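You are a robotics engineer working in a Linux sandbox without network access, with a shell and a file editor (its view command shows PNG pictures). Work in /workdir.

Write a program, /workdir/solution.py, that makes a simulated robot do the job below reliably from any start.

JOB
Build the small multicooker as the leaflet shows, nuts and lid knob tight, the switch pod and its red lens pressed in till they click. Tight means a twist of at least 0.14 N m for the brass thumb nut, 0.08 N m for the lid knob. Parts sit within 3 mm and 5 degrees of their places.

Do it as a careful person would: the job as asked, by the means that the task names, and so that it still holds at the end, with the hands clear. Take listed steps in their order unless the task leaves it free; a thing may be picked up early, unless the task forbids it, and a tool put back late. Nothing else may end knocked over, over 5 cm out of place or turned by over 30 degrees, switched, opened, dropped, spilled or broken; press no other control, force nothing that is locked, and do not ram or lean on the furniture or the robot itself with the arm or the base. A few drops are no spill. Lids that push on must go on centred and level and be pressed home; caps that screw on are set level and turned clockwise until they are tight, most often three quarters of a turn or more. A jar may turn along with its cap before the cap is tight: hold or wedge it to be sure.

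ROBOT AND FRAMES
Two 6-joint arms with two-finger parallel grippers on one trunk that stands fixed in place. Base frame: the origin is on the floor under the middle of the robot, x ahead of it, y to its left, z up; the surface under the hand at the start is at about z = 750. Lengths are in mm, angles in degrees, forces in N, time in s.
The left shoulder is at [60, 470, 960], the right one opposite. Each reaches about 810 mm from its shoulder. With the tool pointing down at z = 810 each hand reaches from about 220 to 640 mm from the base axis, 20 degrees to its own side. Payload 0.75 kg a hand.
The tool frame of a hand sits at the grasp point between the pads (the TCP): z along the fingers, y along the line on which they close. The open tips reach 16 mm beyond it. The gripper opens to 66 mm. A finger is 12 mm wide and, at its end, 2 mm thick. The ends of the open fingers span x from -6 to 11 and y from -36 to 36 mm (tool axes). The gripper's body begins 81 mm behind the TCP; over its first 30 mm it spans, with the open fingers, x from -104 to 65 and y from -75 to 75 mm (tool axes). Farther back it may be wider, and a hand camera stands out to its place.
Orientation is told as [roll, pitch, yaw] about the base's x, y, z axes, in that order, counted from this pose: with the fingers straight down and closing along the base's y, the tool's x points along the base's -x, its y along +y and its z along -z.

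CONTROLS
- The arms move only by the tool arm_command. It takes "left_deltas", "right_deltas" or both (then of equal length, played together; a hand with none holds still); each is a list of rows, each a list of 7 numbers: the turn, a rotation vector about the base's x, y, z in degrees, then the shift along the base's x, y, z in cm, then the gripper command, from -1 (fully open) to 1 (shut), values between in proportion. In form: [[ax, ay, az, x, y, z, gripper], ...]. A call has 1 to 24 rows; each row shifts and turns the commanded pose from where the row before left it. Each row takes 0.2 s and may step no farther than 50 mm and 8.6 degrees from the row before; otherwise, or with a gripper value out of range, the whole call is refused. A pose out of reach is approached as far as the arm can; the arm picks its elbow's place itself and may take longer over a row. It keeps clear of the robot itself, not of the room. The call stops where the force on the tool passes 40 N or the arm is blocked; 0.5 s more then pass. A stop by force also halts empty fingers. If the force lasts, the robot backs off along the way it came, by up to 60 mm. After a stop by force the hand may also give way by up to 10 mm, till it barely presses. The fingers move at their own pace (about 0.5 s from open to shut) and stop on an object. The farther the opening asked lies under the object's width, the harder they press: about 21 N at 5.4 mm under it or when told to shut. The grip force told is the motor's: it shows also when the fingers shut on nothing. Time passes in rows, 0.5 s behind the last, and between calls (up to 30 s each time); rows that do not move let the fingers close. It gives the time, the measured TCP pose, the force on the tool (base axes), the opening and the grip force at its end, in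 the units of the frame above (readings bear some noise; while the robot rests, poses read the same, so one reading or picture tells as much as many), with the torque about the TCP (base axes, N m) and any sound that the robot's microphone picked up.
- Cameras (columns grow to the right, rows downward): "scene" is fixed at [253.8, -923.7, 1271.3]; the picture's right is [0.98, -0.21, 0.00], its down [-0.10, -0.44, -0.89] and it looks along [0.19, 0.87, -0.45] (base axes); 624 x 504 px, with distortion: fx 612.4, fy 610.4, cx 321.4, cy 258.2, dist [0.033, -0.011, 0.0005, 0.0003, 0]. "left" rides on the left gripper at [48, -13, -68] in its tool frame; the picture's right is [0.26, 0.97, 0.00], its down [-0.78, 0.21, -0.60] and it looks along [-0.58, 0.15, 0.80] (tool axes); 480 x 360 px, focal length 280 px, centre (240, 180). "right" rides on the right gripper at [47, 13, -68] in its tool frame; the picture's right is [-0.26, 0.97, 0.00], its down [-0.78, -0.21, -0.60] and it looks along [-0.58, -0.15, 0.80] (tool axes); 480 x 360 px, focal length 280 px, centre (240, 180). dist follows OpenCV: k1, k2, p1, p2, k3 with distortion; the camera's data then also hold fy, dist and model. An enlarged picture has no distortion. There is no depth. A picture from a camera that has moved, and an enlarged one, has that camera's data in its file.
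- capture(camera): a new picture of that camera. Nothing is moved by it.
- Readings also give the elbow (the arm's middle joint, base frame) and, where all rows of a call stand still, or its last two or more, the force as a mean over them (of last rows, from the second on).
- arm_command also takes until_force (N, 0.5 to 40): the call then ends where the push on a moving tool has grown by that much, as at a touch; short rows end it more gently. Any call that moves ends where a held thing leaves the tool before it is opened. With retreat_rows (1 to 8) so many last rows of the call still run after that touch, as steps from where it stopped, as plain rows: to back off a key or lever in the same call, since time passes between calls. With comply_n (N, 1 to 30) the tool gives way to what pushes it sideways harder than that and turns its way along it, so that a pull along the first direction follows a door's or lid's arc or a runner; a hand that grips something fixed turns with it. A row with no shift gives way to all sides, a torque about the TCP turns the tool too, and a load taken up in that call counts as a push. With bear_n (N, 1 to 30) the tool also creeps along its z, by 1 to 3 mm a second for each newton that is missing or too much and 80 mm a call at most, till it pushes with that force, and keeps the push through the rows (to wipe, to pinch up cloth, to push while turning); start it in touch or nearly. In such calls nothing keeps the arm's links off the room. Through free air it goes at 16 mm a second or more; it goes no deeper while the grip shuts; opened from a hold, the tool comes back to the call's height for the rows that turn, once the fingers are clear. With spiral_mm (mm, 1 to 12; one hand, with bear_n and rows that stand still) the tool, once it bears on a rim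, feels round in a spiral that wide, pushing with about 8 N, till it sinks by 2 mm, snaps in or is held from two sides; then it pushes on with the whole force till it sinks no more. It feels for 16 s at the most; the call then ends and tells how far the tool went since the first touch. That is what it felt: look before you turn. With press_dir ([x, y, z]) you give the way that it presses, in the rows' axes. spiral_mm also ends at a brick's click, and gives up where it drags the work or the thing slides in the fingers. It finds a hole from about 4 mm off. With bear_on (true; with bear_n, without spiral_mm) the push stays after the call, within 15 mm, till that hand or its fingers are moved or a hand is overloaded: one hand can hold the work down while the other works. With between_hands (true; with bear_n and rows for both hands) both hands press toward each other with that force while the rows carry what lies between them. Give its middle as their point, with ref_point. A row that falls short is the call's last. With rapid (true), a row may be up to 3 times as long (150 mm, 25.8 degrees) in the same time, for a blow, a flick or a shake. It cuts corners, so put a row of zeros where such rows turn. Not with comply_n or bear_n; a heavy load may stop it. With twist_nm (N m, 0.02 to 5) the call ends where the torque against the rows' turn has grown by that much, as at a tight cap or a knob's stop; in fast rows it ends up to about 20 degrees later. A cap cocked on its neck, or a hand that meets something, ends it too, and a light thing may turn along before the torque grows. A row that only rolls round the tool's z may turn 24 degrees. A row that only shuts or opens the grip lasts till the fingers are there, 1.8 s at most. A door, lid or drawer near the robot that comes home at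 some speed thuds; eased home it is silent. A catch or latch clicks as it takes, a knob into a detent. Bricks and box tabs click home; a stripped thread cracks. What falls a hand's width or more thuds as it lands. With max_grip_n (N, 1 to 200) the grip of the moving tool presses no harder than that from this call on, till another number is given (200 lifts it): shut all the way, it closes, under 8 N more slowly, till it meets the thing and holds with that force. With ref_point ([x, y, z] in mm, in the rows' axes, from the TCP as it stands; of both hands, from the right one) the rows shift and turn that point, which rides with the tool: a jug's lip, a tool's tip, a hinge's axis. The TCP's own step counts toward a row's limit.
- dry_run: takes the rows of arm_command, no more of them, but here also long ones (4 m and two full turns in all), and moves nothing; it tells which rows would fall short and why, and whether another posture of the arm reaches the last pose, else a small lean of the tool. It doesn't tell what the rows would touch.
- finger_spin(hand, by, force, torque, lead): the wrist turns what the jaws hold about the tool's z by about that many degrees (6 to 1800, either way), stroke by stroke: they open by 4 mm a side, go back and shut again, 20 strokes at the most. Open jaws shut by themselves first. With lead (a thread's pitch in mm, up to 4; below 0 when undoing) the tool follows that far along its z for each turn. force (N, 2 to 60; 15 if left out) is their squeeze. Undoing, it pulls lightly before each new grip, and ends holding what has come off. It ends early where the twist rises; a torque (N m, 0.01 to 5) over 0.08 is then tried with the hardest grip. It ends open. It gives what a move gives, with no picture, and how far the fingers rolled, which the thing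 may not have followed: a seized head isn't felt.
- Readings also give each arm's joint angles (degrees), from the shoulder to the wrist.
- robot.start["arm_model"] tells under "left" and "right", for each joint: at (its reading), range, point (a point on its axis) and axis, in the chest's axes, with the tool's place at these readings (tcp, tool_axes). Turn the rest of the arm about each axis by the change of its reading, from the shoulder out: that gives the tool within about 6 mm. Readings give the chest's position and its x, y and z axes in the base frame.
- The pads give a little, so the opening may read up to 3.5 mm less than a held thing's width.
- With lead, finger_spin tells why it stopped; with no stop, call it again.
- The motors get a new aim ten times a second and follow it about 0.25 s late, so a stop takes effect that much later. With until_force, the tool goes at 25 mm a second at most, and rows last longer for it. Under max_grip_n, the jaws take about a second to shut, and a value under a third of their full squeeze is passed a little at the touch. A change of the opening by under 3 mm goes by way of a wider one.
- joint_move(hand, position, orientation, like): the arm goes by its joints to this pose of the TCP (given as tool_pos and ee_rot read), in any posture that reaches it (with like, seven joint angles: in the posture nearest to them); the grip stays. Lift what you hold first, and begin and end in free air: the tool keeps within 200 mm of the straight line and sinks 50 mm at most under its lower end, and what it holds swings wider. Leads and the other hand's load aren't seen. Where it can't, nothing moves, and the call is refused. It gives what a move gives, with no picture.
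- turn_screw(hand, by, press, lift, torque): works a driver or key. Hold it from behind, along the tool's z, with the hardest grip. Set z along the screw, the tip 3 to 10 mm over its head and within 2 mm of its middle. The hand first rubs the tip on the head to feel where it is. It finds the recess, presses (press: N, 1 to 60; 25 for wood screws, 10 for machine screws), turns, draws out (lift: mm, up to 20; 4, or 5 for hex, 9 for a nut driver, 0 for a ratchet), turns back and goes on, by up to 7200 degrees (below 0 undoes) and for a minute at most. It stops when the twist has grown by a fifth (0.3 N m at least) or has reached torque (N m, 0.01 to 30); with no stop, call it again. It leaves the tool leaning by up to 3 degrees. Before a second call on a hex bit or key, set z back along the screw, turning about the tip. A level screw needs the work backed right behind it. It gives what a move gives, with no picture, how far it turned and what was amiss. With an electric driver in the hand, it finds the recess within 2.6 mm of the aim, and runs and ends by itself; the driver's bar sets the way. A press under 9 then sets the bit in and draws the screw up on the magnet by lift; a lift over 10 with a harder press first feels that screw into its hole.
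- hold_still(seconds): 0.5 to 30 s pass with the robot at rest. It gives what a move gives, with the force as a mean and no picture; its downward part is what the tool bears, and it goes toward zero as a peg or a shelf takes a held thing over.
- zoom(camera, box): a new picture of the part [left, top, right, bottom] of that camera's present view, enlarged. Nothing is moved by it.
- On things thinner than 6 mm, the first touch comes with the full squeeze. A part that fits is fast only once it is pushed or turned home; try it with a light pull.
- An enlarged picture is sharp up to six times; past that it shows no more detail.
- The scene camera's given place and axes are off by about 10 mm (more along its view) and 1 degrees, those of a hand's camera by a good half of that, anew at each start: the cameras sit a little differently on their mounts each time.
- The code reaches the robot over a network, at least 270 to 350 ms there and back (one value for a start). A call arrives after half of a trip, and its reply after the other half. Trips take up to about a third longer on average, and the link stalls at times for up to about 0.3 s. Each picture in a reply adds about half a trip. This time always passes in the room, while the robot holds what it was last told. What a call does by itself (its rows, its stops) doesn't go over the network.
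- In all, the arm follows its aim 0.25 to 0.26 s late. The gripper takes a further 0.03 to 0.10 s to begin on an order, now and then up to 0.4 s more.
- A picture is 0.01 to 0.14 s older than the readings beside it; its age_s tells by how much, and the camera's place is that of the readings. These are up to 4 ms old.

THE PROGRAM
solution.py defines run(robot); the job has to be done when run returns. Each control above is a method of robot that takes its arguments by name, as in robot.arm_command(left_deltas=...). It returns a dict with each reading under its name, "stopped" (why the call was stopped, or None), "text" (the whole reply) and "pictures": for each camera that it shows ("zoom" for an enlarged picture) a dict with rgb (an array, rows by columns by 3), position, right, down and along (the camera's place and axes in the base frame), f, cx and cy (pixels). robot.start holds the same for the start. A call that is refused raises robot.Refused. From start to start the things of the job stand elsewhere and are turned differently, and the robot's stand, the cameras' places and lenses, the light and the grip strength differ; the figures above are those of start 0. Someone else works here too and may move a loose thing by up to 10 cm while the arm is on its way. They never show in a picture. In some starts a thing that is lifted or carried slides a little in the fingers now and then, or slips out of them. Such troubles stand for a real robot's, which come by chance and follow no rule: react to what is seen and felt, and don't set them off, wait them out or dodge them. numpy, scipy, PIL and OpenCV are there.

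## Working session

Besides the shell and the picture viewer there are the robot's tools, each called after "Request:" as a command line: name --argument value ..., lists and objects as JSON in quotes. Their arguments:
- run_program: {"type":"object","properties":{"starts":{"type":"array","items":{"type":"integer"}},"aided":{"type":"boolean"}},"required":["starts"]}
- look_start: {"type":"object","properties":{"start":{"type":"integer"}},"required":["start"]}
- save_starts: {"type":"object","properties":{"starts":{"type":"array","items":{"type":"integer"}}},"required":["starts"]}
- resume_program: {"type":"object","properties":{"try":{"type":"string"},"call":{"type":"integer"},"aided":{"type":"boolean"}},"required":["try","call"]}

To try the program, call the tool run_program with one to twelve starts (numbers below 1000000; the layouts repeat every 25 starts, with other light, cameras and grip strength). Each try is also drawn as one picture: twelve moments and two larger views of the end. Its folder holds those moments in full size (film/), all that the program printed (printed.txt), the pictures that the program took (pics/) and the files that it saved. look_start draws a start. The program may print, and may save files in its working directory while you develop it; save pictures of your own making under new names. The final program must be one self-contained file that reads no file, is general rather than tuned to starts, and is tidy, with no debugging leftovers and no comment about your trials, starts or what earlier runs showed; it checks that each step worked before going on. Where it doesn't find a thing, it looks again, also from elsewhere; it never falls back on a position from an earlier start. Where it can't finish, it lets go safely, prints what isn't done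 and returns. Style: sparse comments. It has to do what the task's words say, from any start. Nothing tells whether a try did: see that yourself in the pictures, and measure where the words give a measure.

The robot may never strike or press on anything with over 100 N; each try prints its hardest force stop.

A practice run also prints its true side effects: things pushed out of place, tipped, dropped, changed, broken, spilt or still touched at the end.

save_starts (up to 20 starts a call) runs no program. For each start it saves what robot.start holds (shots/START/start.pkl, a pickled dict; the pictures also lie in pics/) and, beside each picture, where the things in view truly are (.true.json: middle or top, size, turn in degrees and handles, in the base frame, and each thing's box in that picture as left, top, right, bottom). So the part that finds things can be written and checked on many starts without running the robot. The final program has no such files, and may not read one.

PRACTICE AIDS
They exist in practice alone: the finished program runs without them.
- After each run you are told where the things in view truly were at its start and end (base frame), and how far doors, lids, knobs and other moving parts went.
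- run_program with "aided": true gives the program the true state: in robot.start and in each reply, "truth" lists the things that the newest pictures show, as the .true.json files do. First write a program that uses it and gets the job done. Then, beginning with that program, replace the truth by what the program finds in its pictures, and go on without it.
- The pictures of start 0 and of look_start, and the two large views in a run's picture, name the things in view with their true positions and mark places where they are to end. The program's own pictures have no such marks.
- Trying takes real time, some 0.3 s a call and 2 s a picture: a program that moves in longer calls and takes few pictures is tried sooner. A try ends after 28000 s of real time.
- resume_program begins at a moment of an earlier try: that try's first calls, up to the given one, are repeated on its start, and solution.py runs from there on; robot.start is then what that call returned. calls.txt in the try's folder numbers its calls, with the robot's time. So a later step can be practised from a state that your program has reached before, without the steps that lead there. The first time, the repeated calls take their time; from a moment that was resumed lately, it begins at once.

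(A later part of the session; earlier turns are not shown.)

```bash
cd /workdir && wc -l src/*.py && cat src/j_job.py
```

```text
   152 src/a_geom.py
   201 src/b_calib.py
   196 src/c_solids.py
   173 src/d_view.py
   211 src/e_rig.py
   238 src/f_parts.py
   378 src/g_world.py
   360 src/h_plan.py
   335 src/i_skills.py
   608 src/j_job.py
  2852 total


# ---------------------------------------------------------------- the job

class Thread:
    """The twist that a screwed part needs, its turns, and how far the fingers press down on it.

    The finger tips are `tips` over its seat as they tighten it, and `clear` over it as they roll back.
    """

    def __init__(self, twist, turns, press, tips, clear):
        self.twist, self.turns, self.press, self.tips, self.clear = twist, turns, press, tips, clear


class Step:
    """A part, the part that takes it and its seat there.

    `entry` is the height over the seat at which it goes in, `free` that at which it is let go.
    A `loose` part has so much play that it has to be centred by sight; a `blind` one hides its seat.
    The `dodges` are the offsets from the seat that are tried one after the other.
    """

    def __init__(self, name, parent, seat, entry, free=0.0, thread=None, loose=False, blind=False, dodges=(np.eye(4),) * 4):
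        self.name, self.parent, self.seat, self.entry = name, parent, pose(seat), entry
        self.free, self.thread, self.loose, self.blind, self.dodges = free, thread, loose, blind, dodges


STEPS = [Step("spring", "base", (0, 0, 20.0), 5),
         *[Step("spacer", "base", (*post, 20.0), 27) for post in POSTS],
         Step("plate", "base", (0, 0, 34.0), 13),
         *[Step("nut", "base", (*post, 39.0), 8, 6.3, Thread(0.14, 6.3, 0, 11.5, 17.5)) for post in POSTS],
         Step("thermostat", "plate", (0, 0, -10.1), 12, 9),
         Step("shell", "base", (0, 0, 20.0), 7, dodges=pose((0, 0, 0), rot(2, [0, 3, -3, 6, -6]))),
         Step("pod", "base", (-108, 0, 12.0), 9.5, 4),
         Step("lens", "pod", (0, 0, 40.0), 6, 5),
         Step("pot", "shell", (0, 0, 28.1), 60, loose=True),
         Step("lid", "pot", (0, 0, 69.3), 7, loose=True, blind=True),
         Step("knob", "lid", (0, 0, 33.1), 7.9, 2.0, Thread(0.08, 2.4, 8, 15.0, 0.0), loose=True),
         Step("cup", "shell", (0, 101.8, 32.0), 14),
         Step("holder", "shell", (0, -101.85, 32.0), 14),
         Step("paddle", "holder", (0, 0, 3.3), 42.7, dodges=pose(np.outer([0, 3.5, -3.5, 0], EY)))]


def step_of(name):
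    return next(step for step in STEPS if step.name == name)


def seat_in_base(name):
    return np.eye(4) if name == "base" else seat_in_base(step_of(name).parent) @ step_of(name).seat


@functools.lru_cache(4)
def union(parts):
    """The shape made of these shapes at their offsets."""
    return Shape(*[piece.moved(np.array(offset)) for shape, offset in parts for piece in shape.pieces])


class Screwing:
    """A part that has been set on its thread: the hand that turns it, that hand's first pose and the degrees left."""

    def __init__(self, step, hand):
        self.step, self.hand, self.thing, self.tool = step, hand, hand.held, hand.tool
        self.left, self.caught = 360.0 * step.thread.turns, False

    @property
    def proud(self):
        """How high the part still stands over its seat."""
        return self.step.free * max(self.left, 0) / (360 * self.step.thread.turns)


class Job(Worker):
    """Builds the cooker."""

    def __init__(self, robot):
        super().__init__(robot)
        self.site, self.kept, self.fixed, self.steps = None, [], [], list(STEPS)
        self.screwing, self.adrift, self.trusted = None, False, False

    @property
    def base(self):
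        return self.world.all("base")[0]

    @property
    def screwers(self):
        return [self.screwing.hand] if self.screwing else self.hands

    def seat(self, step):
        return self.world.all(step.parent)[0].T @ step.seat

    def cooker(self, loose=False):
        """The shape of what is built, the loose parts only if asked for."""
        parts = [t for t in self.world.things if t is self.base or (t.built and (loose or not t.loose))]
        return union(tuple((t.shape, tuple(np.round(apply(inv(self.base.T), t.T[:3, 3]), 2))) for t in parts))

    # ---- getting over setbacks

    def insist(self, action, *arguments):
        """Does something, and tries again after a setback."""
        patience = 14
        while True:
            self.attempt = None
            try:
                return action(*arguments)
            except Exception as setback:
                print("Setback: %s" % setback)
                patience -= getattr(setback, "weight", 1)
                if patience <= 0:
                    raise
                if self.attempt:
                    self.world.shunned.append(self.attempt)
                self.regain()

    def regain(self):
        """Takes the hands back from what they were at, and notes what they have lost."""
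        for hand in self.hands:
            hand.mishaps += 1
            if self.screwing and hand is self.screwing.hand:
                hand.held = None
            elif hand.held and not hand.gripping:
                hand.held.lose(apply(hand.tool @ hand.hold, hand.held.kind.middle))
                hand.held = None
            if hand.held is None and hand.width == 0:
                self.rig.set_fingers(hand, hand.opening + SPARE, slack=True)
            if self.world and self.world.room(arm_balls(hand, hand.tool, carried_balls(hand)), [hand.held], 20.0).min() < 15:
                goal = shifted(hand.tool, 25 * EZ) if hand.held else hover(hand.tool)
                for _ in range(3):
                    self.rig.line(hand, goal, 8.0, touching=True)
                    if norm(gap(goal, hand.tool)) < 6:
                        break
                    hand.aim, hand.lessons = hand.q, 0

    def doubt(self, point):
        """Counts the small parts that lie about the point as lost, so that they are looked at anew."""
        for thing in self.world.things:
            free = not thing.built and thing.T is not None and all(hand.held is not thing for hand in self.hands)
            if free and thing.shape.radius < 45 and norm(thing.middle - point) < 80:
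                thing.lose(thing.middle)

    @contextlib.contextmanager
    def as_a_whole(self):
        """Lets all that is built count as one part, the base."""
        world, base, things = self.world, self.base, self.world.things
        whole = Thing(Kind("base", self.cooker(True), 1, base.kind.candidates), base.T)
        world.things = [whole] + [t for t in things if not (t.built or (self.screwing and t is self.screwing.thing))]
        try:
            yield whole
        finally:
            world.things, self.adrift = things, whole.T is None
            if not self.adrift:
                self.shift_cooker(gap(base.T, whole.T), base.T[:3, 3])

    def find_again(self):
        """Looks for the cooker if it seems to have moved, and for the parts that are lost."""
        world, base = self.world, self.base
        if self.adrift:
            with self.as_a_whole() as whole, world.barring(whole.shape, base.T):
                self.find([whole], [], base.T[:3, 3])
            self.trusted, base.built = True, self.steps != STEPS
        for thing in world.things:
            if thing.T is None and not (self.screwing and thing is self.screwing.thing):
                self.find([thing], [], thing.last)

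    # ---- fetching

    def planner(self, thing):
        return Planner(self.world, self.hands, thing, self.kept, self.fixed)

    def fetch(self, thing, aside=False, step=None):
        """Takes the part in the grip that gets it to the step's seat; with `aside`, only sets it down out of the way."""
        step = step or step_of(thing.kind.name)
        for _ in range(16):
            planner = self.planner(thing)
            seat = self.site @ seat_in_base(step.name) if aside else self.seat(step)
            try:
                move = planner.plan(shifted(seat, step.free * EZ), step.entry - step.free + 12, step.thread is not None, aside)
            except Impasse:
                if planner.holder:
                    planner.holder.hold, planner.holder.mishaps = inv(planner.holder.grip.T), 3
                raise
            if not self.clear(*planner.blockers(move), thing) and (planner.holder or self.pick(thing, move)):
                self.attempt = move.hand, move.goal @ move.grip.T
                if move.final:
                    return move
                if self.lay(thing, move) and aside:
                    return None
        raise Setback("the %s does not get nearer to its place" % thing.kind.name)

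    def clear(self, things, outlines, waiting):
        """Sets the smallest of these things down outside the outlines, or else notes it as fixed; tells whether there was any."""
        kept, fixed = self.kept, self.fixed
        for thing in sorted(things, key=lambda t: t.shape.radius)[:1]:
            self.kept, self.fixed = kept + outlines, fixed + [waiting]
            try:
                self.fetch(thing, True)
            except Impasse:
                fixed = fixed + [thing]
            finally:
                self.kept, self.fixed = kept, fixed
        return bool(things)

    def make_way(self):
        """Sets aside those parts that the finished cooker would shut in."""
        world, base = self.world, self.base
        whole = union(tuple((KINDS[name].shape, tuple(seat_in_base(name)[:3, 3])) for name in ("shell", "pod", "lid", "knob", "cup", "holder")))
        for thing in [t for t in world.things if not t.built and t.kind.name != "shell"]:
            now = self.planner(thing).first[0].min()
            with world.barring(whole, base.T):
                later = self.planner(thing).first[0].min()
            if later > now + (25 if thing.shape.radius > 45 else 8):
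                self.clear([thing], [], base)

    def place_base(self):
        """Slides the base to where one arm can work all round it."""
        world, base, crowd = self.world, self.base, None
        for _ in range(20):
            if crowd is None or any(t in self.fixed for t in crowd):
                self.site = choose_site(world, self.screwers, self.fixed)
                self.kept = [apply(self.site, np.r_[ring_points(125, 0, 24), BASE.points[::20]])]
            if norm(gap(base.T, self.site)) < 8:
                base.T = upright(base.T, MAT_Z)
                self.site, base.built = base.T, True
                return
            way = np.vstack([apply(T, BASE.points[::20]) for T in (base.T, self.site)])
            crowd = [t for t in world.things if t.kind.name not in ("base", "paddle") and in_the_way(t, base.T, self.site[None])[0]]
            if not self.clear(crowd, [way], base):
                self.slide(base, way)
        raise Setback("the base does not get to its place")

    def slide(self, base, way):
        planner, whole = self.planner(base), gap(base.T, self.site)
        costs = np.array([planner.options(nudged(base.T, whole * share))[0][0] for share in np.linspace(0, 1, 7)])
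        costs = costs[0] + np.maximum.accumulate(costs)[2:] + np.linspace(16, 0, 5)[:, None, None]
        demand(costs.min() < np.inf, "no hand can slide the base")
        k, h, g = np.unravel_index(costs.argmin(), costs.shape)
        hand = self.hands[h]
        moves = [Move(hand, planner.grips[g], nudged(base.T, whole * share / 6), True) for share in range(1, k + 3)]
        things, outlines = (sum(lists, []) for lists in zip(*map(planner.blockers, moves)))
        if not self.clear(things, outlines + [way], base) and self.pick(base, moves[-1]):
            try:
                self.line(hand, moves[-1].goal @ inv(hand.hold), 10.0, touching=True)
            finally:
                self.release(hand)
                base.T = upright(base.T, MAT_Z)
            self.confirm(base, hand)

    # ---- fitting

    def shows(self, fit):
        """Whether enough of the cooker is in sight to go by the fit; if it is, the cooker has to be there."""
        self.adrift = fit.length > 250 and fit.share < 0.28 and not self.trusted
        demand(not self.adrift, "the cooker is not where it was")
        return fit.length > 250 and fit.share > 0.28

    def find_cooker(self, views, others):
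        """Measures the base with what is firm on it as a whole."""
        T = self.base.T
        others = [(shape, U) for shape, U in others if not any(t.built and not t.loose and t.T is U for t in self.world.things)]
        cooker = self.cooker()
        stayed = snap(cooker, views, T, spread_of([0.2, 0.2, 0.4], [1, 1, 0.6]), others, 1.6)
        moved = hunt(cooker, views, T, spread_of([0.2, 0.2, 1.6], [4, 4, 0.6]), others, 8.0)
        turned = snap(cooker, views, spun(cooker, views, moved.T), spread_of([0.2, 0.2, 1.5], [1.5, 1.5, 0.6]), others, 1.6)
        fit = max([stayed] + [f for f in (moved, turned) if outdoes(f, stayed)], key=lambda f: f.share)
        if self.shows(fit):
            self.shift_cooker(gap(T, fit.T), T[:3, 3])

    def find_parent(self, step, views, others):
        """Measures the part that has the step's seat, and lets what is built follow it; returns the seat's pose."""
        parent = self.world.all(step.parent)[0]
        others = [(shape, T) for shape, T in others if shape is not parent.shape]
        play = 2.0 if parent.loose else 1.0
        spread = about(spread_of([0.25, 0.25, 0.5], [play, play, 0.5]), parent.T, self.seat(step)[:3, 3])
        fit = (hunt if parent.loose else snap)(parent.shape, views, parent.T, spread, others, 2 * play)
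        if fit.length < 150 or fit.share < 0.3 or step.blind:
            return self.seat(step)
        self.shift_cooker(gap(parent.T, fit.T), parent.T[:3, 3], parent.loose)
        return fit.T @ step.seat

    def shift_cooker(self, change, pivot, only_loose=False):
        for thing in self.world.things:
            if thing.built and (thing.loose or not only_loose):
                thing.T = nudged(thing.T, change * [0, 0, 1, 1, 1, 0], pivot)

    def line_up(self, step, hand, dodge):
        """Brings the held part just over its seat, looking at both; returns the pose that it is to get, offset by `dodge`."""
        thing, radius, planned = hand.held, hand.held.shape.radius + 10, hand.hold
        for look in range(4):
            views = [self.look(hand)] if look == 0 or radius > 50 else []
            if radius <= 50:
                views.append(self.look_closely(hand, apply(hand.tool @ hand.hold, thing.kind.middle) - 5 * EZ, radius))
            self.size_up(hand, views[-1:], self.world.solids([thing]))
            demand(hand.sure and not has_slid(hand, planned), "the %s has slid in the fingers" % step.name)
            T = hand.tool @ hand.hold
            if look == 0:
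                self.find_cooker(views, self.world.solids([thing]) + [(thing.shape, T)])
            seat = thing.kind.matched(self.find_parent(step, views, self.world.solids([thing]) + [(thing.shape, T)]), T)
            if step.thread:
< truncated lines 309-335 >
...   views.append(self.look_closely(hand, apply(hand.tool @ hand.hold, thing.kind.middle) - 5 * EZ, thing.shape.radius + 14))
        held = self.size_up(hand, views[1:], self.world.solids([thing])).T
        fit = snap(self.cooker(), views, T, about(spread_of([0.3, 0.3, 0.5], [1, 1, 1.5]), T, seat), [(thing.shape, held)], 2.5)
        return held[:3, 3] - (apply(fit.T @ inv(T), seat) if fit.share > 0.28 else seat)

    def sink(self, step, hand, seat, radius):
        """Lowers the held part to where it is to be let go, circling if it sticks; tells whether it got there."""
        for height in [*np.arange(step.entry - 4.5, step.free - 0.5, -15), step.free - 2]:
            limit = max(height + 3.3, step.entry - 10)
            reached = self.lower(hand, seat, height, 2.5 if height > step.entry - 15 else 5.0)
            if reached > min(limit, height + 8) and not self.rig.snapped:
                self.wiggle(hand, seat, max(height, reached - 3.5), radius)
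                reached = self.lower(hand, seat, height)
            if reached > min(limit, height + 8) and not self.rig.snapped:
                return reached < max(limit, (step.entry + step.free + 1) / 2)
        return True

    def ease_in(self, step, hand, seat):
        """As `sink`, but by sight and with no push to the side, which would break the pod out of its catch."""
        for height in (step.free - 2, step.free - 4.5):
            self.lower(hand, seat, height)
            off = self.gauge(step, hand)
            if self.rig.snapped or off[2] < step.entry - 1:
                return True
            if norm(off[:2]) > 1.3:
                break
        return False

    def insert(self, step, hand):
        """Lowers the held part onto its seat."""
        thing = hand.held
        for radius, dodge in zip((1.8, 2.6, 1.8, 3.2, 2.6), step.dodges):
            seat, self.rig.snapped = self.line_up(step, hand, dodge), False
            entered = self.ease_in(step, hand, seat) if step.name == "lens" else self.sink(step, hand, seat, radius)
            upside_down = False
            if entered and step.name == "nut":
                self.lower(hand, seat, -3)
                upside_down = self.gauge(step, hand)[2] < step.free / 3
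            if (entered and not upside_down) or (step.blind and radius > 3):
                return
            self.line(hand, shifted(seat, (step.entry + 8) * EZ) @ inv(hand.hold), 5.0)
            if upside_down:
                hand.hold = hand.taken = hand.hold @ thing.kind.over
                raise Setback("the nut is upside down")
        raise Setback("the %s does not go in" % step.name)

    def latch(self, new=None):
        """Presses home what has popped out of its catch again, and the new part."""
        rig = self.rig
        things = [t for name in ("pod", "lens") for t in self.world.all(name) if t.built or t is new]
        for _ in range(3):
            for thing in things:
                if not thing.clicked:
                    if not self.press(thing):
                        demand(self.inspect(step_of(thing.kind.name), thing, self.attempt[0]), "the %s does not click" % thing.kind.name)
                        if not self.press(thing):
                            print("The %s is on its seat, but was not heard to click." % thing.kind.name)
                    thing.clicked = True
                elif rig.pops and self.press(thing):
                    rig.pops -= 1
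        if rig.pops:
            print("The pod or its lens may not be fast.")
        rig.pops = 0

    # ---- screwing

    def roll_range(self, hand, tool):
        """The angles between which the wrist is free to roll with the tool at this pose."""
        angles, spin = np.arange(-160, 161, 10.0), hand.chain.side * hand.readings_for(tool)[5]
        balls = arm_balls(hand, tool @ pose(R=rot(2, angles - spin)), BODY_BALLS)[:, :len(BODY_BALLS)]
        barred = angles[self.world.room(balls).min(1) < 3]
        return barred[barred < spin].max(initial=-170) + 10, barred[barred > spin].min(initial=170) - 10

    def regrip(self, work, spin, offset):
        """Lets go of the part on its thread, rolls to `spin` and grips it anew.

        The part comes to lie `offset` from the wrist's axis, toward the middle of the pads.
        """
        step, hand, thing = work.step, work.hand, work.thing
        seat = self.seat(step)
        self.rig.set_fingers(hand, hand.grip.opening, slack=True)
        hand.held = None
        for _ in range(3 * int(abs(spin - hand.spin) > 8)):
            short = seat[2, 3] + step.thread.clear - apply(hand.tool, TIP)[2]
            if short > 2.5:
                self.line(hand, shifted(hand.tool, short * EZ), 8.0)
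        self.rig.roll(hand, spin, 23)
        T = thing.T = shifted(seat, work.proud * EZ)
        views = [self.look_closely(hand, thing.middle, thing.shape.radius + 11)]
        fit = snap(thing.shape, views, T, spread_of(0.5, [2.5, 2.5, 1.0]), (), 4.0)
        if fit.share < 0.52:
            fit = max(fit, hunt(thing.shape, views, T, spread_of(0.5, [6, 6, 1.0]), (), 10.0), key=lambda f: f.share)
        if fit.share > 0.35:
            self.shift_cooker(gap(T, fit.T) * [0, 0, 0, 1, 1, 0], T[:3, 3], step.loose)
            thing.T = pose(np.r_[fit.T[:2, 3], T[2, 3]])
            work.caught |= work.left < 360 * (step.thread.turns - 1.2)
        R = turn_to(hand.tool[:3, 2], -EZ) @ hand.tool[:3, :3]
        aim = np.r_[thing.T[:2, 3], seat[2, 3] + step.thread.tips + 0.7 * work.proud] - R @ [offset, 0, TIP[2]]
        if step.loose:
            aim += np.clip(self.off_axis(thing) + R @ [offset, 0, 0], -1.5, 1.5)
        self.settle(hand, pose(aim, R), 6.0, 1.2)
        self.rig.set_fingers(hand, 0, slack=True)
        if not (hand.gripping or work.caught or fit.share > 0.35):
            self.screwing = None
        demand(hand.gripping, "the fingers missed the %s" % step.name)
        hand.held, hand.hold = thing, inv(hand.tool) @ thing.T
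        if step.thread.press:
            self.line(hand, shifted(hand.tool, -step.thread.press * EZ), 4.0, touching=True)

    def screw(self, work):
        """Turns the part down stroke by stroke till the twist rises, then tightens it."""
        hand, thread, rig, seat = work.hand, work.step.thread, self.rig, self.seat(work.step)
        tool = shifted(work.tool, (seat - work.tool)[:3, 3] * [1, 1, 0])
        (low, high), idle, firm = self.roll_range(hand, tool), [0.05], 0
        if hand.held is None:
            work.thing.T = shifted(seat, work.proud * EZ)
            self.travel(hand, shifted(tool, 22 * EZ))
            self.find_cooker([self.look(hand)], self.world.solids())
            self.regrip(work, low, 1.5)
        while True:
            before = hand.spin
            stopped = rig.roll(hand, high, 23 if work.left - (high - before) > 250 else 12, twist_nm=0.04)
            work.left -= hand.spin - before
            idle += [] if stopped else [hand.twist]
            for _ in range(4 if stopped or work.left < -400 else 0):
                self.regrip(work, min(hand.spin, high - 36), TIP[0])
                twists = []
                while len(twists) < 6 and max(twists, default=0) < 1.35 * thread.twist:
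                    rig.roll(hand, hand.spin + 6, 2)
                    twists.append(hand.twist - np.median(idle))
                firm += max(twists) > 1.1 * thread.twist
                if firm > 1:
                    return
                if max(twists) < 0.6 * thread.twist:
                    break
            if work.left < -1300:
                print("The %s may not be tight." % work.step.name)
                return
            self.regrip(work, low, 1.5)

    # ---- the whole

    def off_axis(self, thing):
        """The shift that brings the part onto the cooker's axis."""
        return (self.world.all("shell")[0].T - thing.T)[:3, 3] * [1, 1, 0]

    def inspect(self, step, thing, hand):
        """Tells whether the part lies on its seat, with a look from elsewhere in case of doubt."""
        shape, views, sights = thing.shape, [], []
        for look in range(2):
            if look or shape.radius > 60 or step.loose:
                hand, _ = self.look_at(thing.middle, 130 + shape.radius, sights)
            sights.append(unit(thing.middle - hand.camera[:3, 3]))
            views.append(self.look(hand))
            if shape.radius < 50:
                views.append(self.look_closely(hand, thing.middle, shape.radius + 14))
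            self.find_cooker(views, self.world.solids())
            self.find_parent(step, views, self.world.solids())
            seat, others = thing.kind.matched(self.seat(step), thing.T), self.world.solids([thing])
            play = 2.5 if step.loose else 1.0
            seated = hunt(shape, views, seat, spread_of([0.2, 0.2, 1], [play, play, 0.6]), others, 2.4 * play)
            Ts = [shifted(seated.T, EZ * height) for height in np.arange(0, min(step.entry, 30) + 3, 4.0)]
            fit = max((snap(shape, views, T, about(spread_of(2, [play, play, 2.5]), T, apply(T, thing.kind.middle)), others, 2.0)
                       for T in Ts), key=lambda f: f.share)
            off, thing.T = gap(seated.T, fit.T), fit.T
            lifted = off[5] + np.radians(norm(off[:2])) * norm(thing.kind.hull[:, :2]).max()
            checked = mouth_checked(thing.kind, seated.T, views, others)
            if checked is not seated.T and seated.share > 0.3:
                thing.T = checked
            elif seated.share > 0.35 and (lifted < 3.5 or seated.share > fit.share - 0.03) and norm(gap(seat, seated.T)[3:]) < 2.6 * play:
                thing.T = pose(np.r_[seated.T[:2, 3], seat[2, 3]], self.seat(step)[:3, :3])
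                return True
        return False

    def centre(self, step, thing):
        """Brings a loose part onto the cooker's axis: the fingers close about that place, but short of a grip."""
        for _ in range(5):
            off = self.off_axis(thing)
            if norm(off) < (1.1 if step.thread else 1.6):
                return
            planner = Planner(self.world, self.hands, thing, self.kept, self.world.things)
            hand, grip = planner.cheapest(*(a[0] for a in planner.options(shifted(thing.T, off), push=unit(off))))
            goal = shifted(thing.T, off) @ grip.T
            self.travel(hand, hover(goal), min(grip.opening + 2 * norm(off), FULL_OPEN))
            self.look(hand)
            self.settle(hand, hover(goal, 0.3), 20.0, 2.5)
            self.settle(hand, goal, 8.0, 0.6)
            for width in (grip.width + 1.5, grip.opening):
                self.rig.set_fingers(hand, width)
            self.back_off(hand)
            self.inspect(step, thing, hand)

    def mount(self, step):
        """Fetches a part for the step and sets it on its seat; returns the part and the hand that still holds it."""
        loose = [thing for thing in self.world.all(step.name) if not thing.built]
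        held = [hand.held for hand in self.hands if hand.held in loose]
        thing = (held or sorted(loose, key=lambda t: norm(t.middle - self.seat(step)[:3, 3])))[0]
        try:
            move = self.fetch(thing, step=step)
        except Impasse:
            self.doubt(thing.middle)
            raise
        self.travel(move.hand, shifted(move.goal, (step.entry - step.free + 12) * EZ) @ inv(move.hand.hold))
        self.insert(step, move.hand)
        return thing, move.hand

    def prepare(self, step):
        """Slides the cooker back if it has crept out of reach, and clears the room about it before the shell goes on."""
        self.fixed = []
        needed = {"nut": (*step.seat[:2, 3], NUT_TURNING), "shell": (0, 0, KNOB_TURNING), "knob": (0, 0, KNOB_TURNING)}.get(step.name)
        if needed and bend_at(self.screwers, self.base.T, [needed]) < (32 if step.name == "knob" else 40):
            with self.as_a_whole():
                self.place_base()
        if step.name == "shell":
            self.make_way()

    def build(self, step):
        self.find_again()
        for hand in self.hands:
            if hand.held and not (self.base.built and hand.held.kind.name == step.name and hand.sure and hand.mishaps < 3):
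                self.fetch(hand.held, True)
        if not self.base.built:
            self.place_base()
        elif not any(hand.held for hand in self.hands):
            self.prepare(step)
        self.fixed = []
        thing, hand = (self.screwing.thing, self.screwing.hand) if self.screwing else self.mount(step)
        if step.thread:
            self.screwing = self.screwing or Screwing(step, hand)
            self.screw(self.screwing)
        self.release(hand)
        thing.clicked = self.rig.snapped
        self.latch(thing)
        if not self.inspect(step, thing, hand):
            if step.blind:
                pot = self.world.all("pot")[0]
                pot.T = pose(np.r_[thing.T[:2, 3] + 2.5 * unit(thing.T[:2, 2]), pot.T[2, 3]])
            demand(thing.clicked or (step.thread and self.screwing.left < 500), "the %s is not on its seat" % step.name)
            thing.T = self.seat(step)
        thing.built, thing.loose = True, step.loose
        self.screwing, self.trusted = None, False

    def work(self):
        """Takes the steps in their order; of those that are alike, the farthest first."""
        if self.world is None:
            self.insist(self.survey)
        while self.steps:
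            alike = [step for step in self.steps if step.name == self.steps[0].name]
            step = min(alike, key=lambda s: bend_at(self.hands, self.base.T, [s.seat[:3, 3]]))
            self.insist(self.build, step)
            self.steps.remove(step)
            self.world.forget()
            if step.loose:
                self.insist(self.centre, step, self.world.all(step.name)[0])

    def withdraw(self):
        """Sets down what is still held, and parks both hands."""
        for hand in self.hands:
            if hand.held:
                self.fetch(hand.held, True)
        for hand in self.hands if self.world else ():
            self.travel(hand, parking(hand))

    def let_go(self):
        """Lowers what is still held till it touches, and lets go of it there."""
        for hand in self.hands:
            if hand.held:
                fall = apply(hand.tool @ hand.hold, hand.held.kind.hull)[:, 2].min() - TABLE_Z
                self.rig.line(hand, shifted(hand.tool, -fall * EZ), 5.0, touching=True, until_force=10)
                self.rig.set_fingers(hand, hand.grip.opening, slack=True)
                self.rig.line(hand, hover(hand.tool), 10.0)


def run(robot):
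    job = Job(robot)
    try:
        job.work()
        print("The multicooker is built.")
    except Exception as setback:
        print("Not done: %s (%s)" % (", ".join(step.name for step in job.steps), setback))
        job.regain()
    try:
        job.insist(job.withdraw)
    except Exception as setback:
        print("The hands are not parked (%s)" % setback)
        job.let_go()
```

```bash
cd /workdir && cat src/i_skills.py
```

```text
# ---------------------------------------------------------------- looking, taking and setting down

# For the left camera: its place, the heading of its sight and its angle from the vertical.
SURVEY = [(290, 420, 1050, 5, 22), (290, 220, 1060, 0, 22), (300, 30, 1040, -10, 28), (500, 150, 1050, 60, 22),
          (560, 480, 1050, -70, 15), (620, 230, 1040, -140, 8), (600, 480, 1050, 130, 8)]
SURVEY_PAIRS = [(0, 2), (1, 1), (2, 0), (3, 4), (5, 6), (4, 3), (6, 5)]


def parking(hand):
    return pose([340, -hand.chain.side * 530, 1010], tool_axes(0))


def demand(condition, complaint):
    if not condition:
        raise Setback(complaint)


def has_slid(hand, planned):
    """Whether the part has slid so far in the fingers that a new plan is needed."""
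    slide = hand.hold @ inv(planned)
    turn, shift = (10, 9) if hand.held.shape.radius > 80 else (6, 3.5)
    return norm(turn_of(slide[:3, :3])) > turn or norm(apply(slide, TIP) - TIP) > shift


class Worker:
    """Moves one arm at a time, finds the parts, takes them and sets them down."""

    def __init__(self, robot):
        self.rig = Rig(robot)
        self.hands, self.world, self.white, self.attempt = self.rig.hands, None, {}, None

    # ---- moving

    def travel(self, hand, goal, width=None):
        """Parks the other hand and takes this one to the goal; its opening changes to `width` where there is room for that."""
        if width is not None and abs(width - hand.opening) > 3:
            balls = np.vstack([hand_balls(w) for w in np.linspace(hand.opening, width, 4)])
            ups = np.array([climb(hand, hand.tool, hand.tool[2, 3] + rise)[0] for rise in (0, 30, 60, 90)])
            first = np.argmax(np.r_[self.world.room(arm_balls(hand, ups[:-1], balls)).min(1) > 4, True])
            if first:
                self.line(hand, ups[first], 30.0)
        hand.width = hand.width if width is None else width
        for mover, T in [(other, parking(other)) for other in self.hands if other is not hand] + [(hand, goal)]:
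            if mover is hand or norm(gap(mover.tool, T)) > 25:
                mover.drift = np.eye(4)
                self.world.shunned.append((mover, T))
                stopped = self.rig.follow({mover: route(self.world, mover, T, 30.0 if mover.held else 45.0)})
                demand(not stopped, stopped)
                self.world.shunned.pop()

    def line(self, hand, goal, step=12.0, **options):
        demand(hand.held is None or hand.reaches(goal), "a pose is out of reach")
        stopped = self.rig.line(hand, goal, step, **options)
        demand(not stopped, stopped)

    def settle(self, hand, goal, step, tolerance):
        """Brings the finger tips to where they are at the goal; returns what is left, in the tool's axes."""
        left = np.zeros(3)
        for tries in range(9):
            before, left = left, (apply(goal, TIP) - apply(hand.tool, TIP)) @ goal[:3, :3]
            stuck = min(norm(left), before @ unit(left)) if tries > 1 else 0
            demand(stuck < 6, "something is in the way of the %s hand" % hand.name)
            near = np.abs(left * [1, 0.7, 0.9]).max() < tolerance + 0.2 * max(tries - 1, 0)
            if (near and (tries or norm(gap(hand.tool, goal)[:3]) < 2)) or tries == 8 or stuck > 4:
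                return left
            self.line(hand, goal, step)

    # ---- looking

    def view_of(self, hand, picture, camera):
        """The picture with the fingers masked, but for what is too near the lens to show."""
        mount = self.rig.cal.mount(hand.name)
        view, tool, limit = View(picture, camera, self.white[hand]), camera @ inv(mount), (round(mount[0, 3]) - 12, 99, 99)
        if hand.held:
            view.hiders = [(finger(limit), tool @ np.diag([1, side, 1, 1]) @ pose(EY * (hand.opening + 1) / 2)) for side in (1, -1)]
        else:
            for corners in finger_corners(hand.opening, 2.0):
                view.cover(apply(tool, np.minimum(corners, limit)))
        return view

    def look(self, hand):
        picture = self.rig.shoot(hand)
        self.rig.locate(hand, picture, learn=hand.held is None)
        return self.view_of(hand, picture, hand.camera)

    def look_closely(self, hand, point, radius):
        """An enlarged view of what lies within the radius of the point."""
        lens = self.rig.robot.start["pictures"][hand.name]
        local, frame = apply(inv(hand.camera), point), np.array(lens["rgb"].shape[1::-1]) / 2
        half = frame * np.clip(radius * lens["f"] / local[2] / frame[1], 1 / 6, 1)
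        middle = np.clip(local[:2] / local[2] * lens["f"] + [lens["cx"], lens["cy"]], half, 2 * frame - half)
        picture = self.rig.shoot(hand, np.r_[middle - half, middle + half] if half[0] < frame[0] else None)
        return self.view_of(hand, picture, hand.camera)

    def look_at(self, point, distance, avoid=()):
        """Goes to look at the point; returns the hand and its line of sight."""
        hand, T, sight = vantage(self.world, [hand for hand in self.hands if hand.held is None], point, distance, avoid)
        self.travel(hand, T, FULL_OPEN)
        return hand, sight

    def survey(self):
        """Calibrates both arms on the mat's grid and finds the mat and all parts."""
        rig, cal, shots = self.rig, self.rig.cal, []
        for lower in (0, 35):
            for pair in SURVEY_PAIRS:
                ways = {}
                for hand, (x, y, z, towards, slant) in zip(self.hands, (SURVEY[k] for k in pair)):
                    side = -hand.chain.side
                    camera = pose([x, side * y, z - lower], rot(2, side * towards) @ rot(1, 180 - slant) @ rot(2, 90))
                    ways[hand] = hand.track(camera @ inv(cal.mount(hand.name)))
                rig.follow(ways)
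                shots += [(hand, hand.q, rig.shoot(hand)) for hand in self.hands]
            if min(cal.begin([(hand.name, q, picture) for hand, q, picture in shots]).values()) > 2:
                break
        else:
            raise Setback("the mat's grid does not show")
        rig.follow({hand: hand.track(parking(hand)) for hand in self.hands})
        for hand in self.hands:
            pictures = [picture for h, _, picture in shots if h is hand]
            self.white[hand] = np.median(np.log(4.0 + np.vstack([p["rgb"][mat_pixels(np.float32(p["rgb"]))] for p in pictures])), 0)
            mount, T = cal.mount(hand.name), np.eye(4)
            fingers = View(dict(pictures[0], rgb=np.uint8(np.median([p["rgb"] for p in pictures], 0))), mount)
            for reach in (6, 3, 1.5):
                fit = refine(OPEN_FINGERS, [fingers], T, np.eye(4), about(spread_of(0.3, 3), T, mount[:3, 3]), reach=reach)
                T = fit.T
            if fit.share > 0.8:
                cal.pin(hand.name, TIP - apply(T, TIP))
        views = []
        for hand, q, picture in shots:
            camera = cal.locate(hand.name, q, picture, False)
            views.append(self.view_of(hand, picture, cal.camera(hand.name, q)[0] if camera is None else camera))
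        self.world = World(find_mat(views, cal.x[30:]))
        self.find(self.world.things, views)
        self.world.fence_leaflet()

    def find(self, things, views, near=None):
        """Finds these parts in the views, and takes more where too little shows; first about `near`, if given.

        A small part that lies on its side counts only after a close look, a faint likeness after two from different sides.
        """
        world, spots = self.world, self.world.spots(25.0).reshape(-1, 3) + 8 * EZ
        for thing in things:
            thing.T = None
        unseen, area, hunches, probes, sights = np.ones(len(spots), bool), (None, 0.0), [], [], []
        given = fresh = views
        if near is not None:
            kind = things[0].kind
            probes = [(near + kind.middle, unit(near - view.camera[:3, 3])) for view in views]
            points = [apply(seat, kind.middle + 25 * EZ) for seat, _ in world.seats(kind, near, 40)] or [point for point, _ in probes]
            hunches = [(0.31, kind.shape.radius, point) for point in points]

        def sights_of(point):
            return [sight for probed, sight in probes if norm(point - probed) < 15]

        def scan(views, area, taken):
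            for thing in [thing for thing in things if thing.T is None]:
                stand, radius = thing.kind.name == "paddle" and area[0] is None, thing.shape.radius
                pending = [h[2] for h in hunches if h[1] == radius and h[0] > 0.3]
                merit, T = detect(world, thing, views, *((world.origin + STAND, 30.0) if stand else area), taken + pending)
                big = radius > 30 and not thing.fallen and (thing.kind.name != "paddle" or merit and T[2, 2] > 0.9)
                if merit > (0.33 if big or (sights and area[1]) else 0.45) and (big or area[1] == 25 or abs(T[2, 2]) > 0.9):
                    thing.T = T
                    continue
                if stand:
                    hunches.append((0.31, radius, world.origin + STAND + thing.kind.middle))
                if merit > 0.15:
                    hunches.append((merit, radius, apply(T, thing.kind.middle)))

        for _ in range(36):
            if fresh:
                scan(views, area, [])
            if len(fresh) == 2 and len(given) > 2 and len(probes) < 5:
                scan(given, (None, 0.0), [point for point, _ in probes])
            missing = [thing for thing in things if thing.T is None]
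            if not missing:
                return
            for view in fresh:
                well = np.all(np.abs(view.project(spots) - view.middle) < view.middle - 25, 1)
                unseen &= ~(well & view.shows(spots, world.solids()) & (norm(spots - view.camera[:3, 3]) < 1.5 * view.f))
            known = [t.middle for t in world.things if t.T is not None]
            hunches = sorted((h for h in hunches if len(sights_of(h[2])) <= (h[0] > 0.3) and all(norm(h[2] - p) > 12 for p in known)),
                             key=lambda h: -h[0])
            bare = world.bare(spots)
            if not hunches and not np.any(unseen & bare):
                unseen[:] = True
            unseen &= bare
            wanted = unseen * (1 + 30 * (norm(spots - near) < 130) if near is not None else 1)
            worth = (norm(spots[:, None] - spots) < 110) @ wanted * unseen
            close = hunches and (hunches[0][0] > 0.3 or worth.max() < (8 if hunches[0][0] < 0.2 else 16))
            _, radius, point = hunches[0] if close else (0, 0, near if near is not None and not views else spots[worth.argmax()])
            unseen &= norm(spots - point) > 40
            hunches, sights = [h for h in hunches if not close or norm(h[2] - point) > 15], sights_of(point) if close else []
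            try:
                hand, sight = self.look_at(point, max(190, 3 * radius) if close else 290, sights)
            except Setback:
                fresh = []
                continue
            probes += [(point, sight)] * bool(close)
            fresh = [self.look(hand)] + ([self.look_closely(hand, point, radius + 25)] if close else [])
            views, area = views[-9:] + fresh, (point, 25 if close else 220)
        world.forget()
        raise Missing("the %s cannot be found" % missing[0].kind.name)

    def confirm(self, thing, hand):
        """Measures the part under the hand anew; tells whether it still is where it was thought to be."""
        before, shape, others = thing.T, thing.shape, self.world.solids([thing])
        views = [self.look(hand)]
        if shape.radius > 60:
            spread = about(spread_of([0.6, 0.6, 1.5], [2.5, 2.5, 1]), before, apply(hand.tool, TIP))
            fit = snap(shape, views, before, spread, others, 4.0)
            found = fit.share > 0.42
        else:
            views.append(self.look_closely(hand, thing.middle, shape.radius + 12))
            merit, fit = search(self.world, thing.kind, views, np.r_[thing.middle[:2], self.world.floor(thing.middle)], others, before)
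            found = merit > 0.33
        if not found:
            thing.lose(thing.middle)
            self.find([thing], views[:1], thing.last)
            return False
        thing.T = thing.kind.matched(fit.T, before)
        return norm(gap(before, thing.T) / [8, 8, 8, 8, 8, 4]) < 1

    def size_up(self, hand, views, others):
        """Measures how the part sits in the hand."""
        kind, shape, tool, pivot = hand.held.kind, hand.held.shape, hand.tool, apply(hand.tool, TIP - 3 * EZ)
        before = tool @ hand.taken

        def fitted(T, loose):
            spread = about(spread_of(np.array([1.2, 1.7, 1.2]) * loose, np.array([1.0, 0.4, 1.0]) * loose, tool[:3, :3]), T, pivot)
            twist = np.r_[T[:3, 2], 0, 0, 0] * {"paddle": 4.0, "plate": 3.0}.get(kind.name, 0.0)
            return snap(shape, views, T, spread + np.outer(twist, twist), others, 1.5 + shape.radius / 30)

        fit = fitted(before, 1)
        if kind.name == "pot":
            # Too little of its rim shows to tell a slide.
            hand.hold = inv(tool) @ (fit.T if fit.share > 0.45 else before)
            return fit
        if fit.share < (0.5 if shape.radius > 60 else 0.6):
            offsets = np.array(list(itertools.product(np.arange(-9, 10, 1.5), [0], np.arange(-4.5, 13, 1.5)))) @ tool[:3, :3].T
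            Ts = [nudged(before, np.r_[tool[:3, :3] @ [a, b, 0], 0, 0, 0], pivot)
                  for a in ((-6, -3, 0, 3, 6) if shape.radius > 60 else (0,)) for b in range(-50, 51, 5) if abs(b) < 31 or kind.name == "paddle"]
            if kind.name == "paddle":
                Ts += list(before @ pose((0, 0, 0), rot(2, np.arange(-35, 36, 10.0))))
            scores = np.array([evidence(shape, views, T, offsets, 1.0) for T in Ts])
            slid = max((fitted(shifted(Ts[k], offsets[scores[k].argmax()]), 1.5) for k in np.argsort(-scores.max(1))[:3]),
                       key=lambda f: f.share)
            if slid.share > fit.share + (0.12 if shape.radius > 60 else 0.08) + 15 / (slid.length + 50):
                fit, hand.taken = slid, inv(tool) @ slid.T
        if kind.name in ("plate", "shell"):
            turned = fitted(spun(shape, views, fit.T), 1)
            if outdoes(turned, fit):
                fit, hand.taken = turned, inv(tool) @ turned.T
        hand.sure = fit.share > 0.33
        hand.hold = inv(tool) @ fit.T if hand.sure else hand.hold
        return fit

    # ---- handling

    def pick(self, thing, move):
        """Takes the part, unless it has moved; tells whether it did."""
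        hand, grip = move.hand, move.grip
        self.attempt = hand, thing.T @ grip.T
        self.travel(hand, hover(thing.T @ grip.T), grip.opening)
        if not self.confirm(thing, hand):
            return False
        goal = thing.T @ grip.T
        self.settle(hand, hover(goal, 0.3), 20.0, 2.5)
        left = self.settle(hand, goal, 8.0, 1.0)
        demand(norm(left) < 3.3, "the fingers do not get round the %s" % thing.kind.name)
        self.rig.set_fingers(hand, 0)
        hand.grip = grip
        if not (hand.gripping and hand.opening < 1.06 * grip.width + 2.5):
            self.world.misses += [thing.middle] * int(thing.shape.radius < 30)
            if any(norm(point - thing.middle) < 6 for point in self.world.decoys()):
                thing.lose(thing.middle)
            raise Setback("the fingers missed the %s" % thing.kind.name)
        hand.held, hand.sure, hand.mishaps = thing, True, 0
        hand.hold = hand.taken = shifted(inv(grip.T), left * [1, 0, 1])
        return True

    def release(self, hand):
        hand.held.T = hand.tool @ hand.hold
        self.rig.set_fingers(hand, hand.grip.opening, slack=True)
        hand.held = None
        self.back_off(hand)

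    def back_off(self, hand):
        tool = hand.tool
        self.line(hand, hover(tool, 0.25), 6.0, rest=0, touching=True)
        self.line(hand, hover(tool), 20.0)

    def lay(self, thing, move):
        """Sets the held part down on the table, unless it has slid in the fingers; tells whether it did.

        A part that keeps sliding is set down as it hangs.
        """
        hand, planned, radius = move.hand, move.hand.hold, thing.shape.radius
        overs = shifted(move.goal, np.linspace(12 + 0.3 * radius, 14, 4)[:, None] * EZ) @ inv(planned)
        self.travel(hand, overs[np.argmax(np.r_[strain(hand, overs[:-1]) < 12, True])])
        self.size_up(hand, [self.look_closely(hand, apply(hand.tool @ planned, thing.kind.middle), radius + 12)], self.world.solids([thing]))
        goal = thing.kind.matched(move.goal, hand.tool @ hand.hold)
        if has_slid(hand, planned):
            hand.mishaps += 1
            if hand.mishaps < 3:
                return False
            goal, hand.sure = self.world.laid(thing.kind, (hand.tool @ hand.hold)[:3, :3], apply(goal, thing.kind.middle)), False
        self.line(hand, shifted(goal, 6 * EZ) @ inv(hand.hold), 8.0, rest=0)
        self.line(hand, shifted(goal, -1.2 * EZ) @ inv(hand.hold), 3.0, touching=True)
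        miss = gap(goal, hand.tool @ hand.hold)[3:]
        demand(norm(miss) < (10 if hand.sure else 20), "the %s does not get down to the table" % thing.kind.name)
        self.release(hand)
        thing.T = shifted(goal, np.r_[miss[:2], -thing.kind.drop])
        if radius > 45 or not hand.sure:
            self.confirm(thing, hand)
        return True

    def press(self, thing):
        """Presses a part home with the finger tips, harder and harder; tells whether it clicked."""
        planner = Planner(self.world, self.hands, thing, [], self.world.things, thing.kind.presses)
        hand, grip = planner.cheapest(*planner.first)
        self.attempt = hand, thing.T @ grip.T
        self.travel(hand, hover(thing.T @ grip.T, 0.6), grip.opening)
        views = [self.look(hand), self.look_closely(hand, thing.middle, thing.shape.radius + 12)]
        fit = snap(thing.shape, views, thing.T, about(spread_of(2, [2, 2, 1.5]), thing.T, thing.middle), self.world.solids([thing]), 3.0)
        goal = shifted(thing.T @ grip.T, (apply(fit.T, thing.kind.middle) - thing.middle) * (fit.share > 0.35))
        self.rig.snapped = False
        self.settle(hand, shifted(goal, 5 * EZ), 12.0, 0.8)
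        self.line(hand, shifted(goal, EZ), 3.0, touching=True)
        for _ in range(5):
            if self.rig.snapped or self.rig.bear_down(hand, 2.0):
                break
        self.back_off(hand)
        return self.rig.snapped
```

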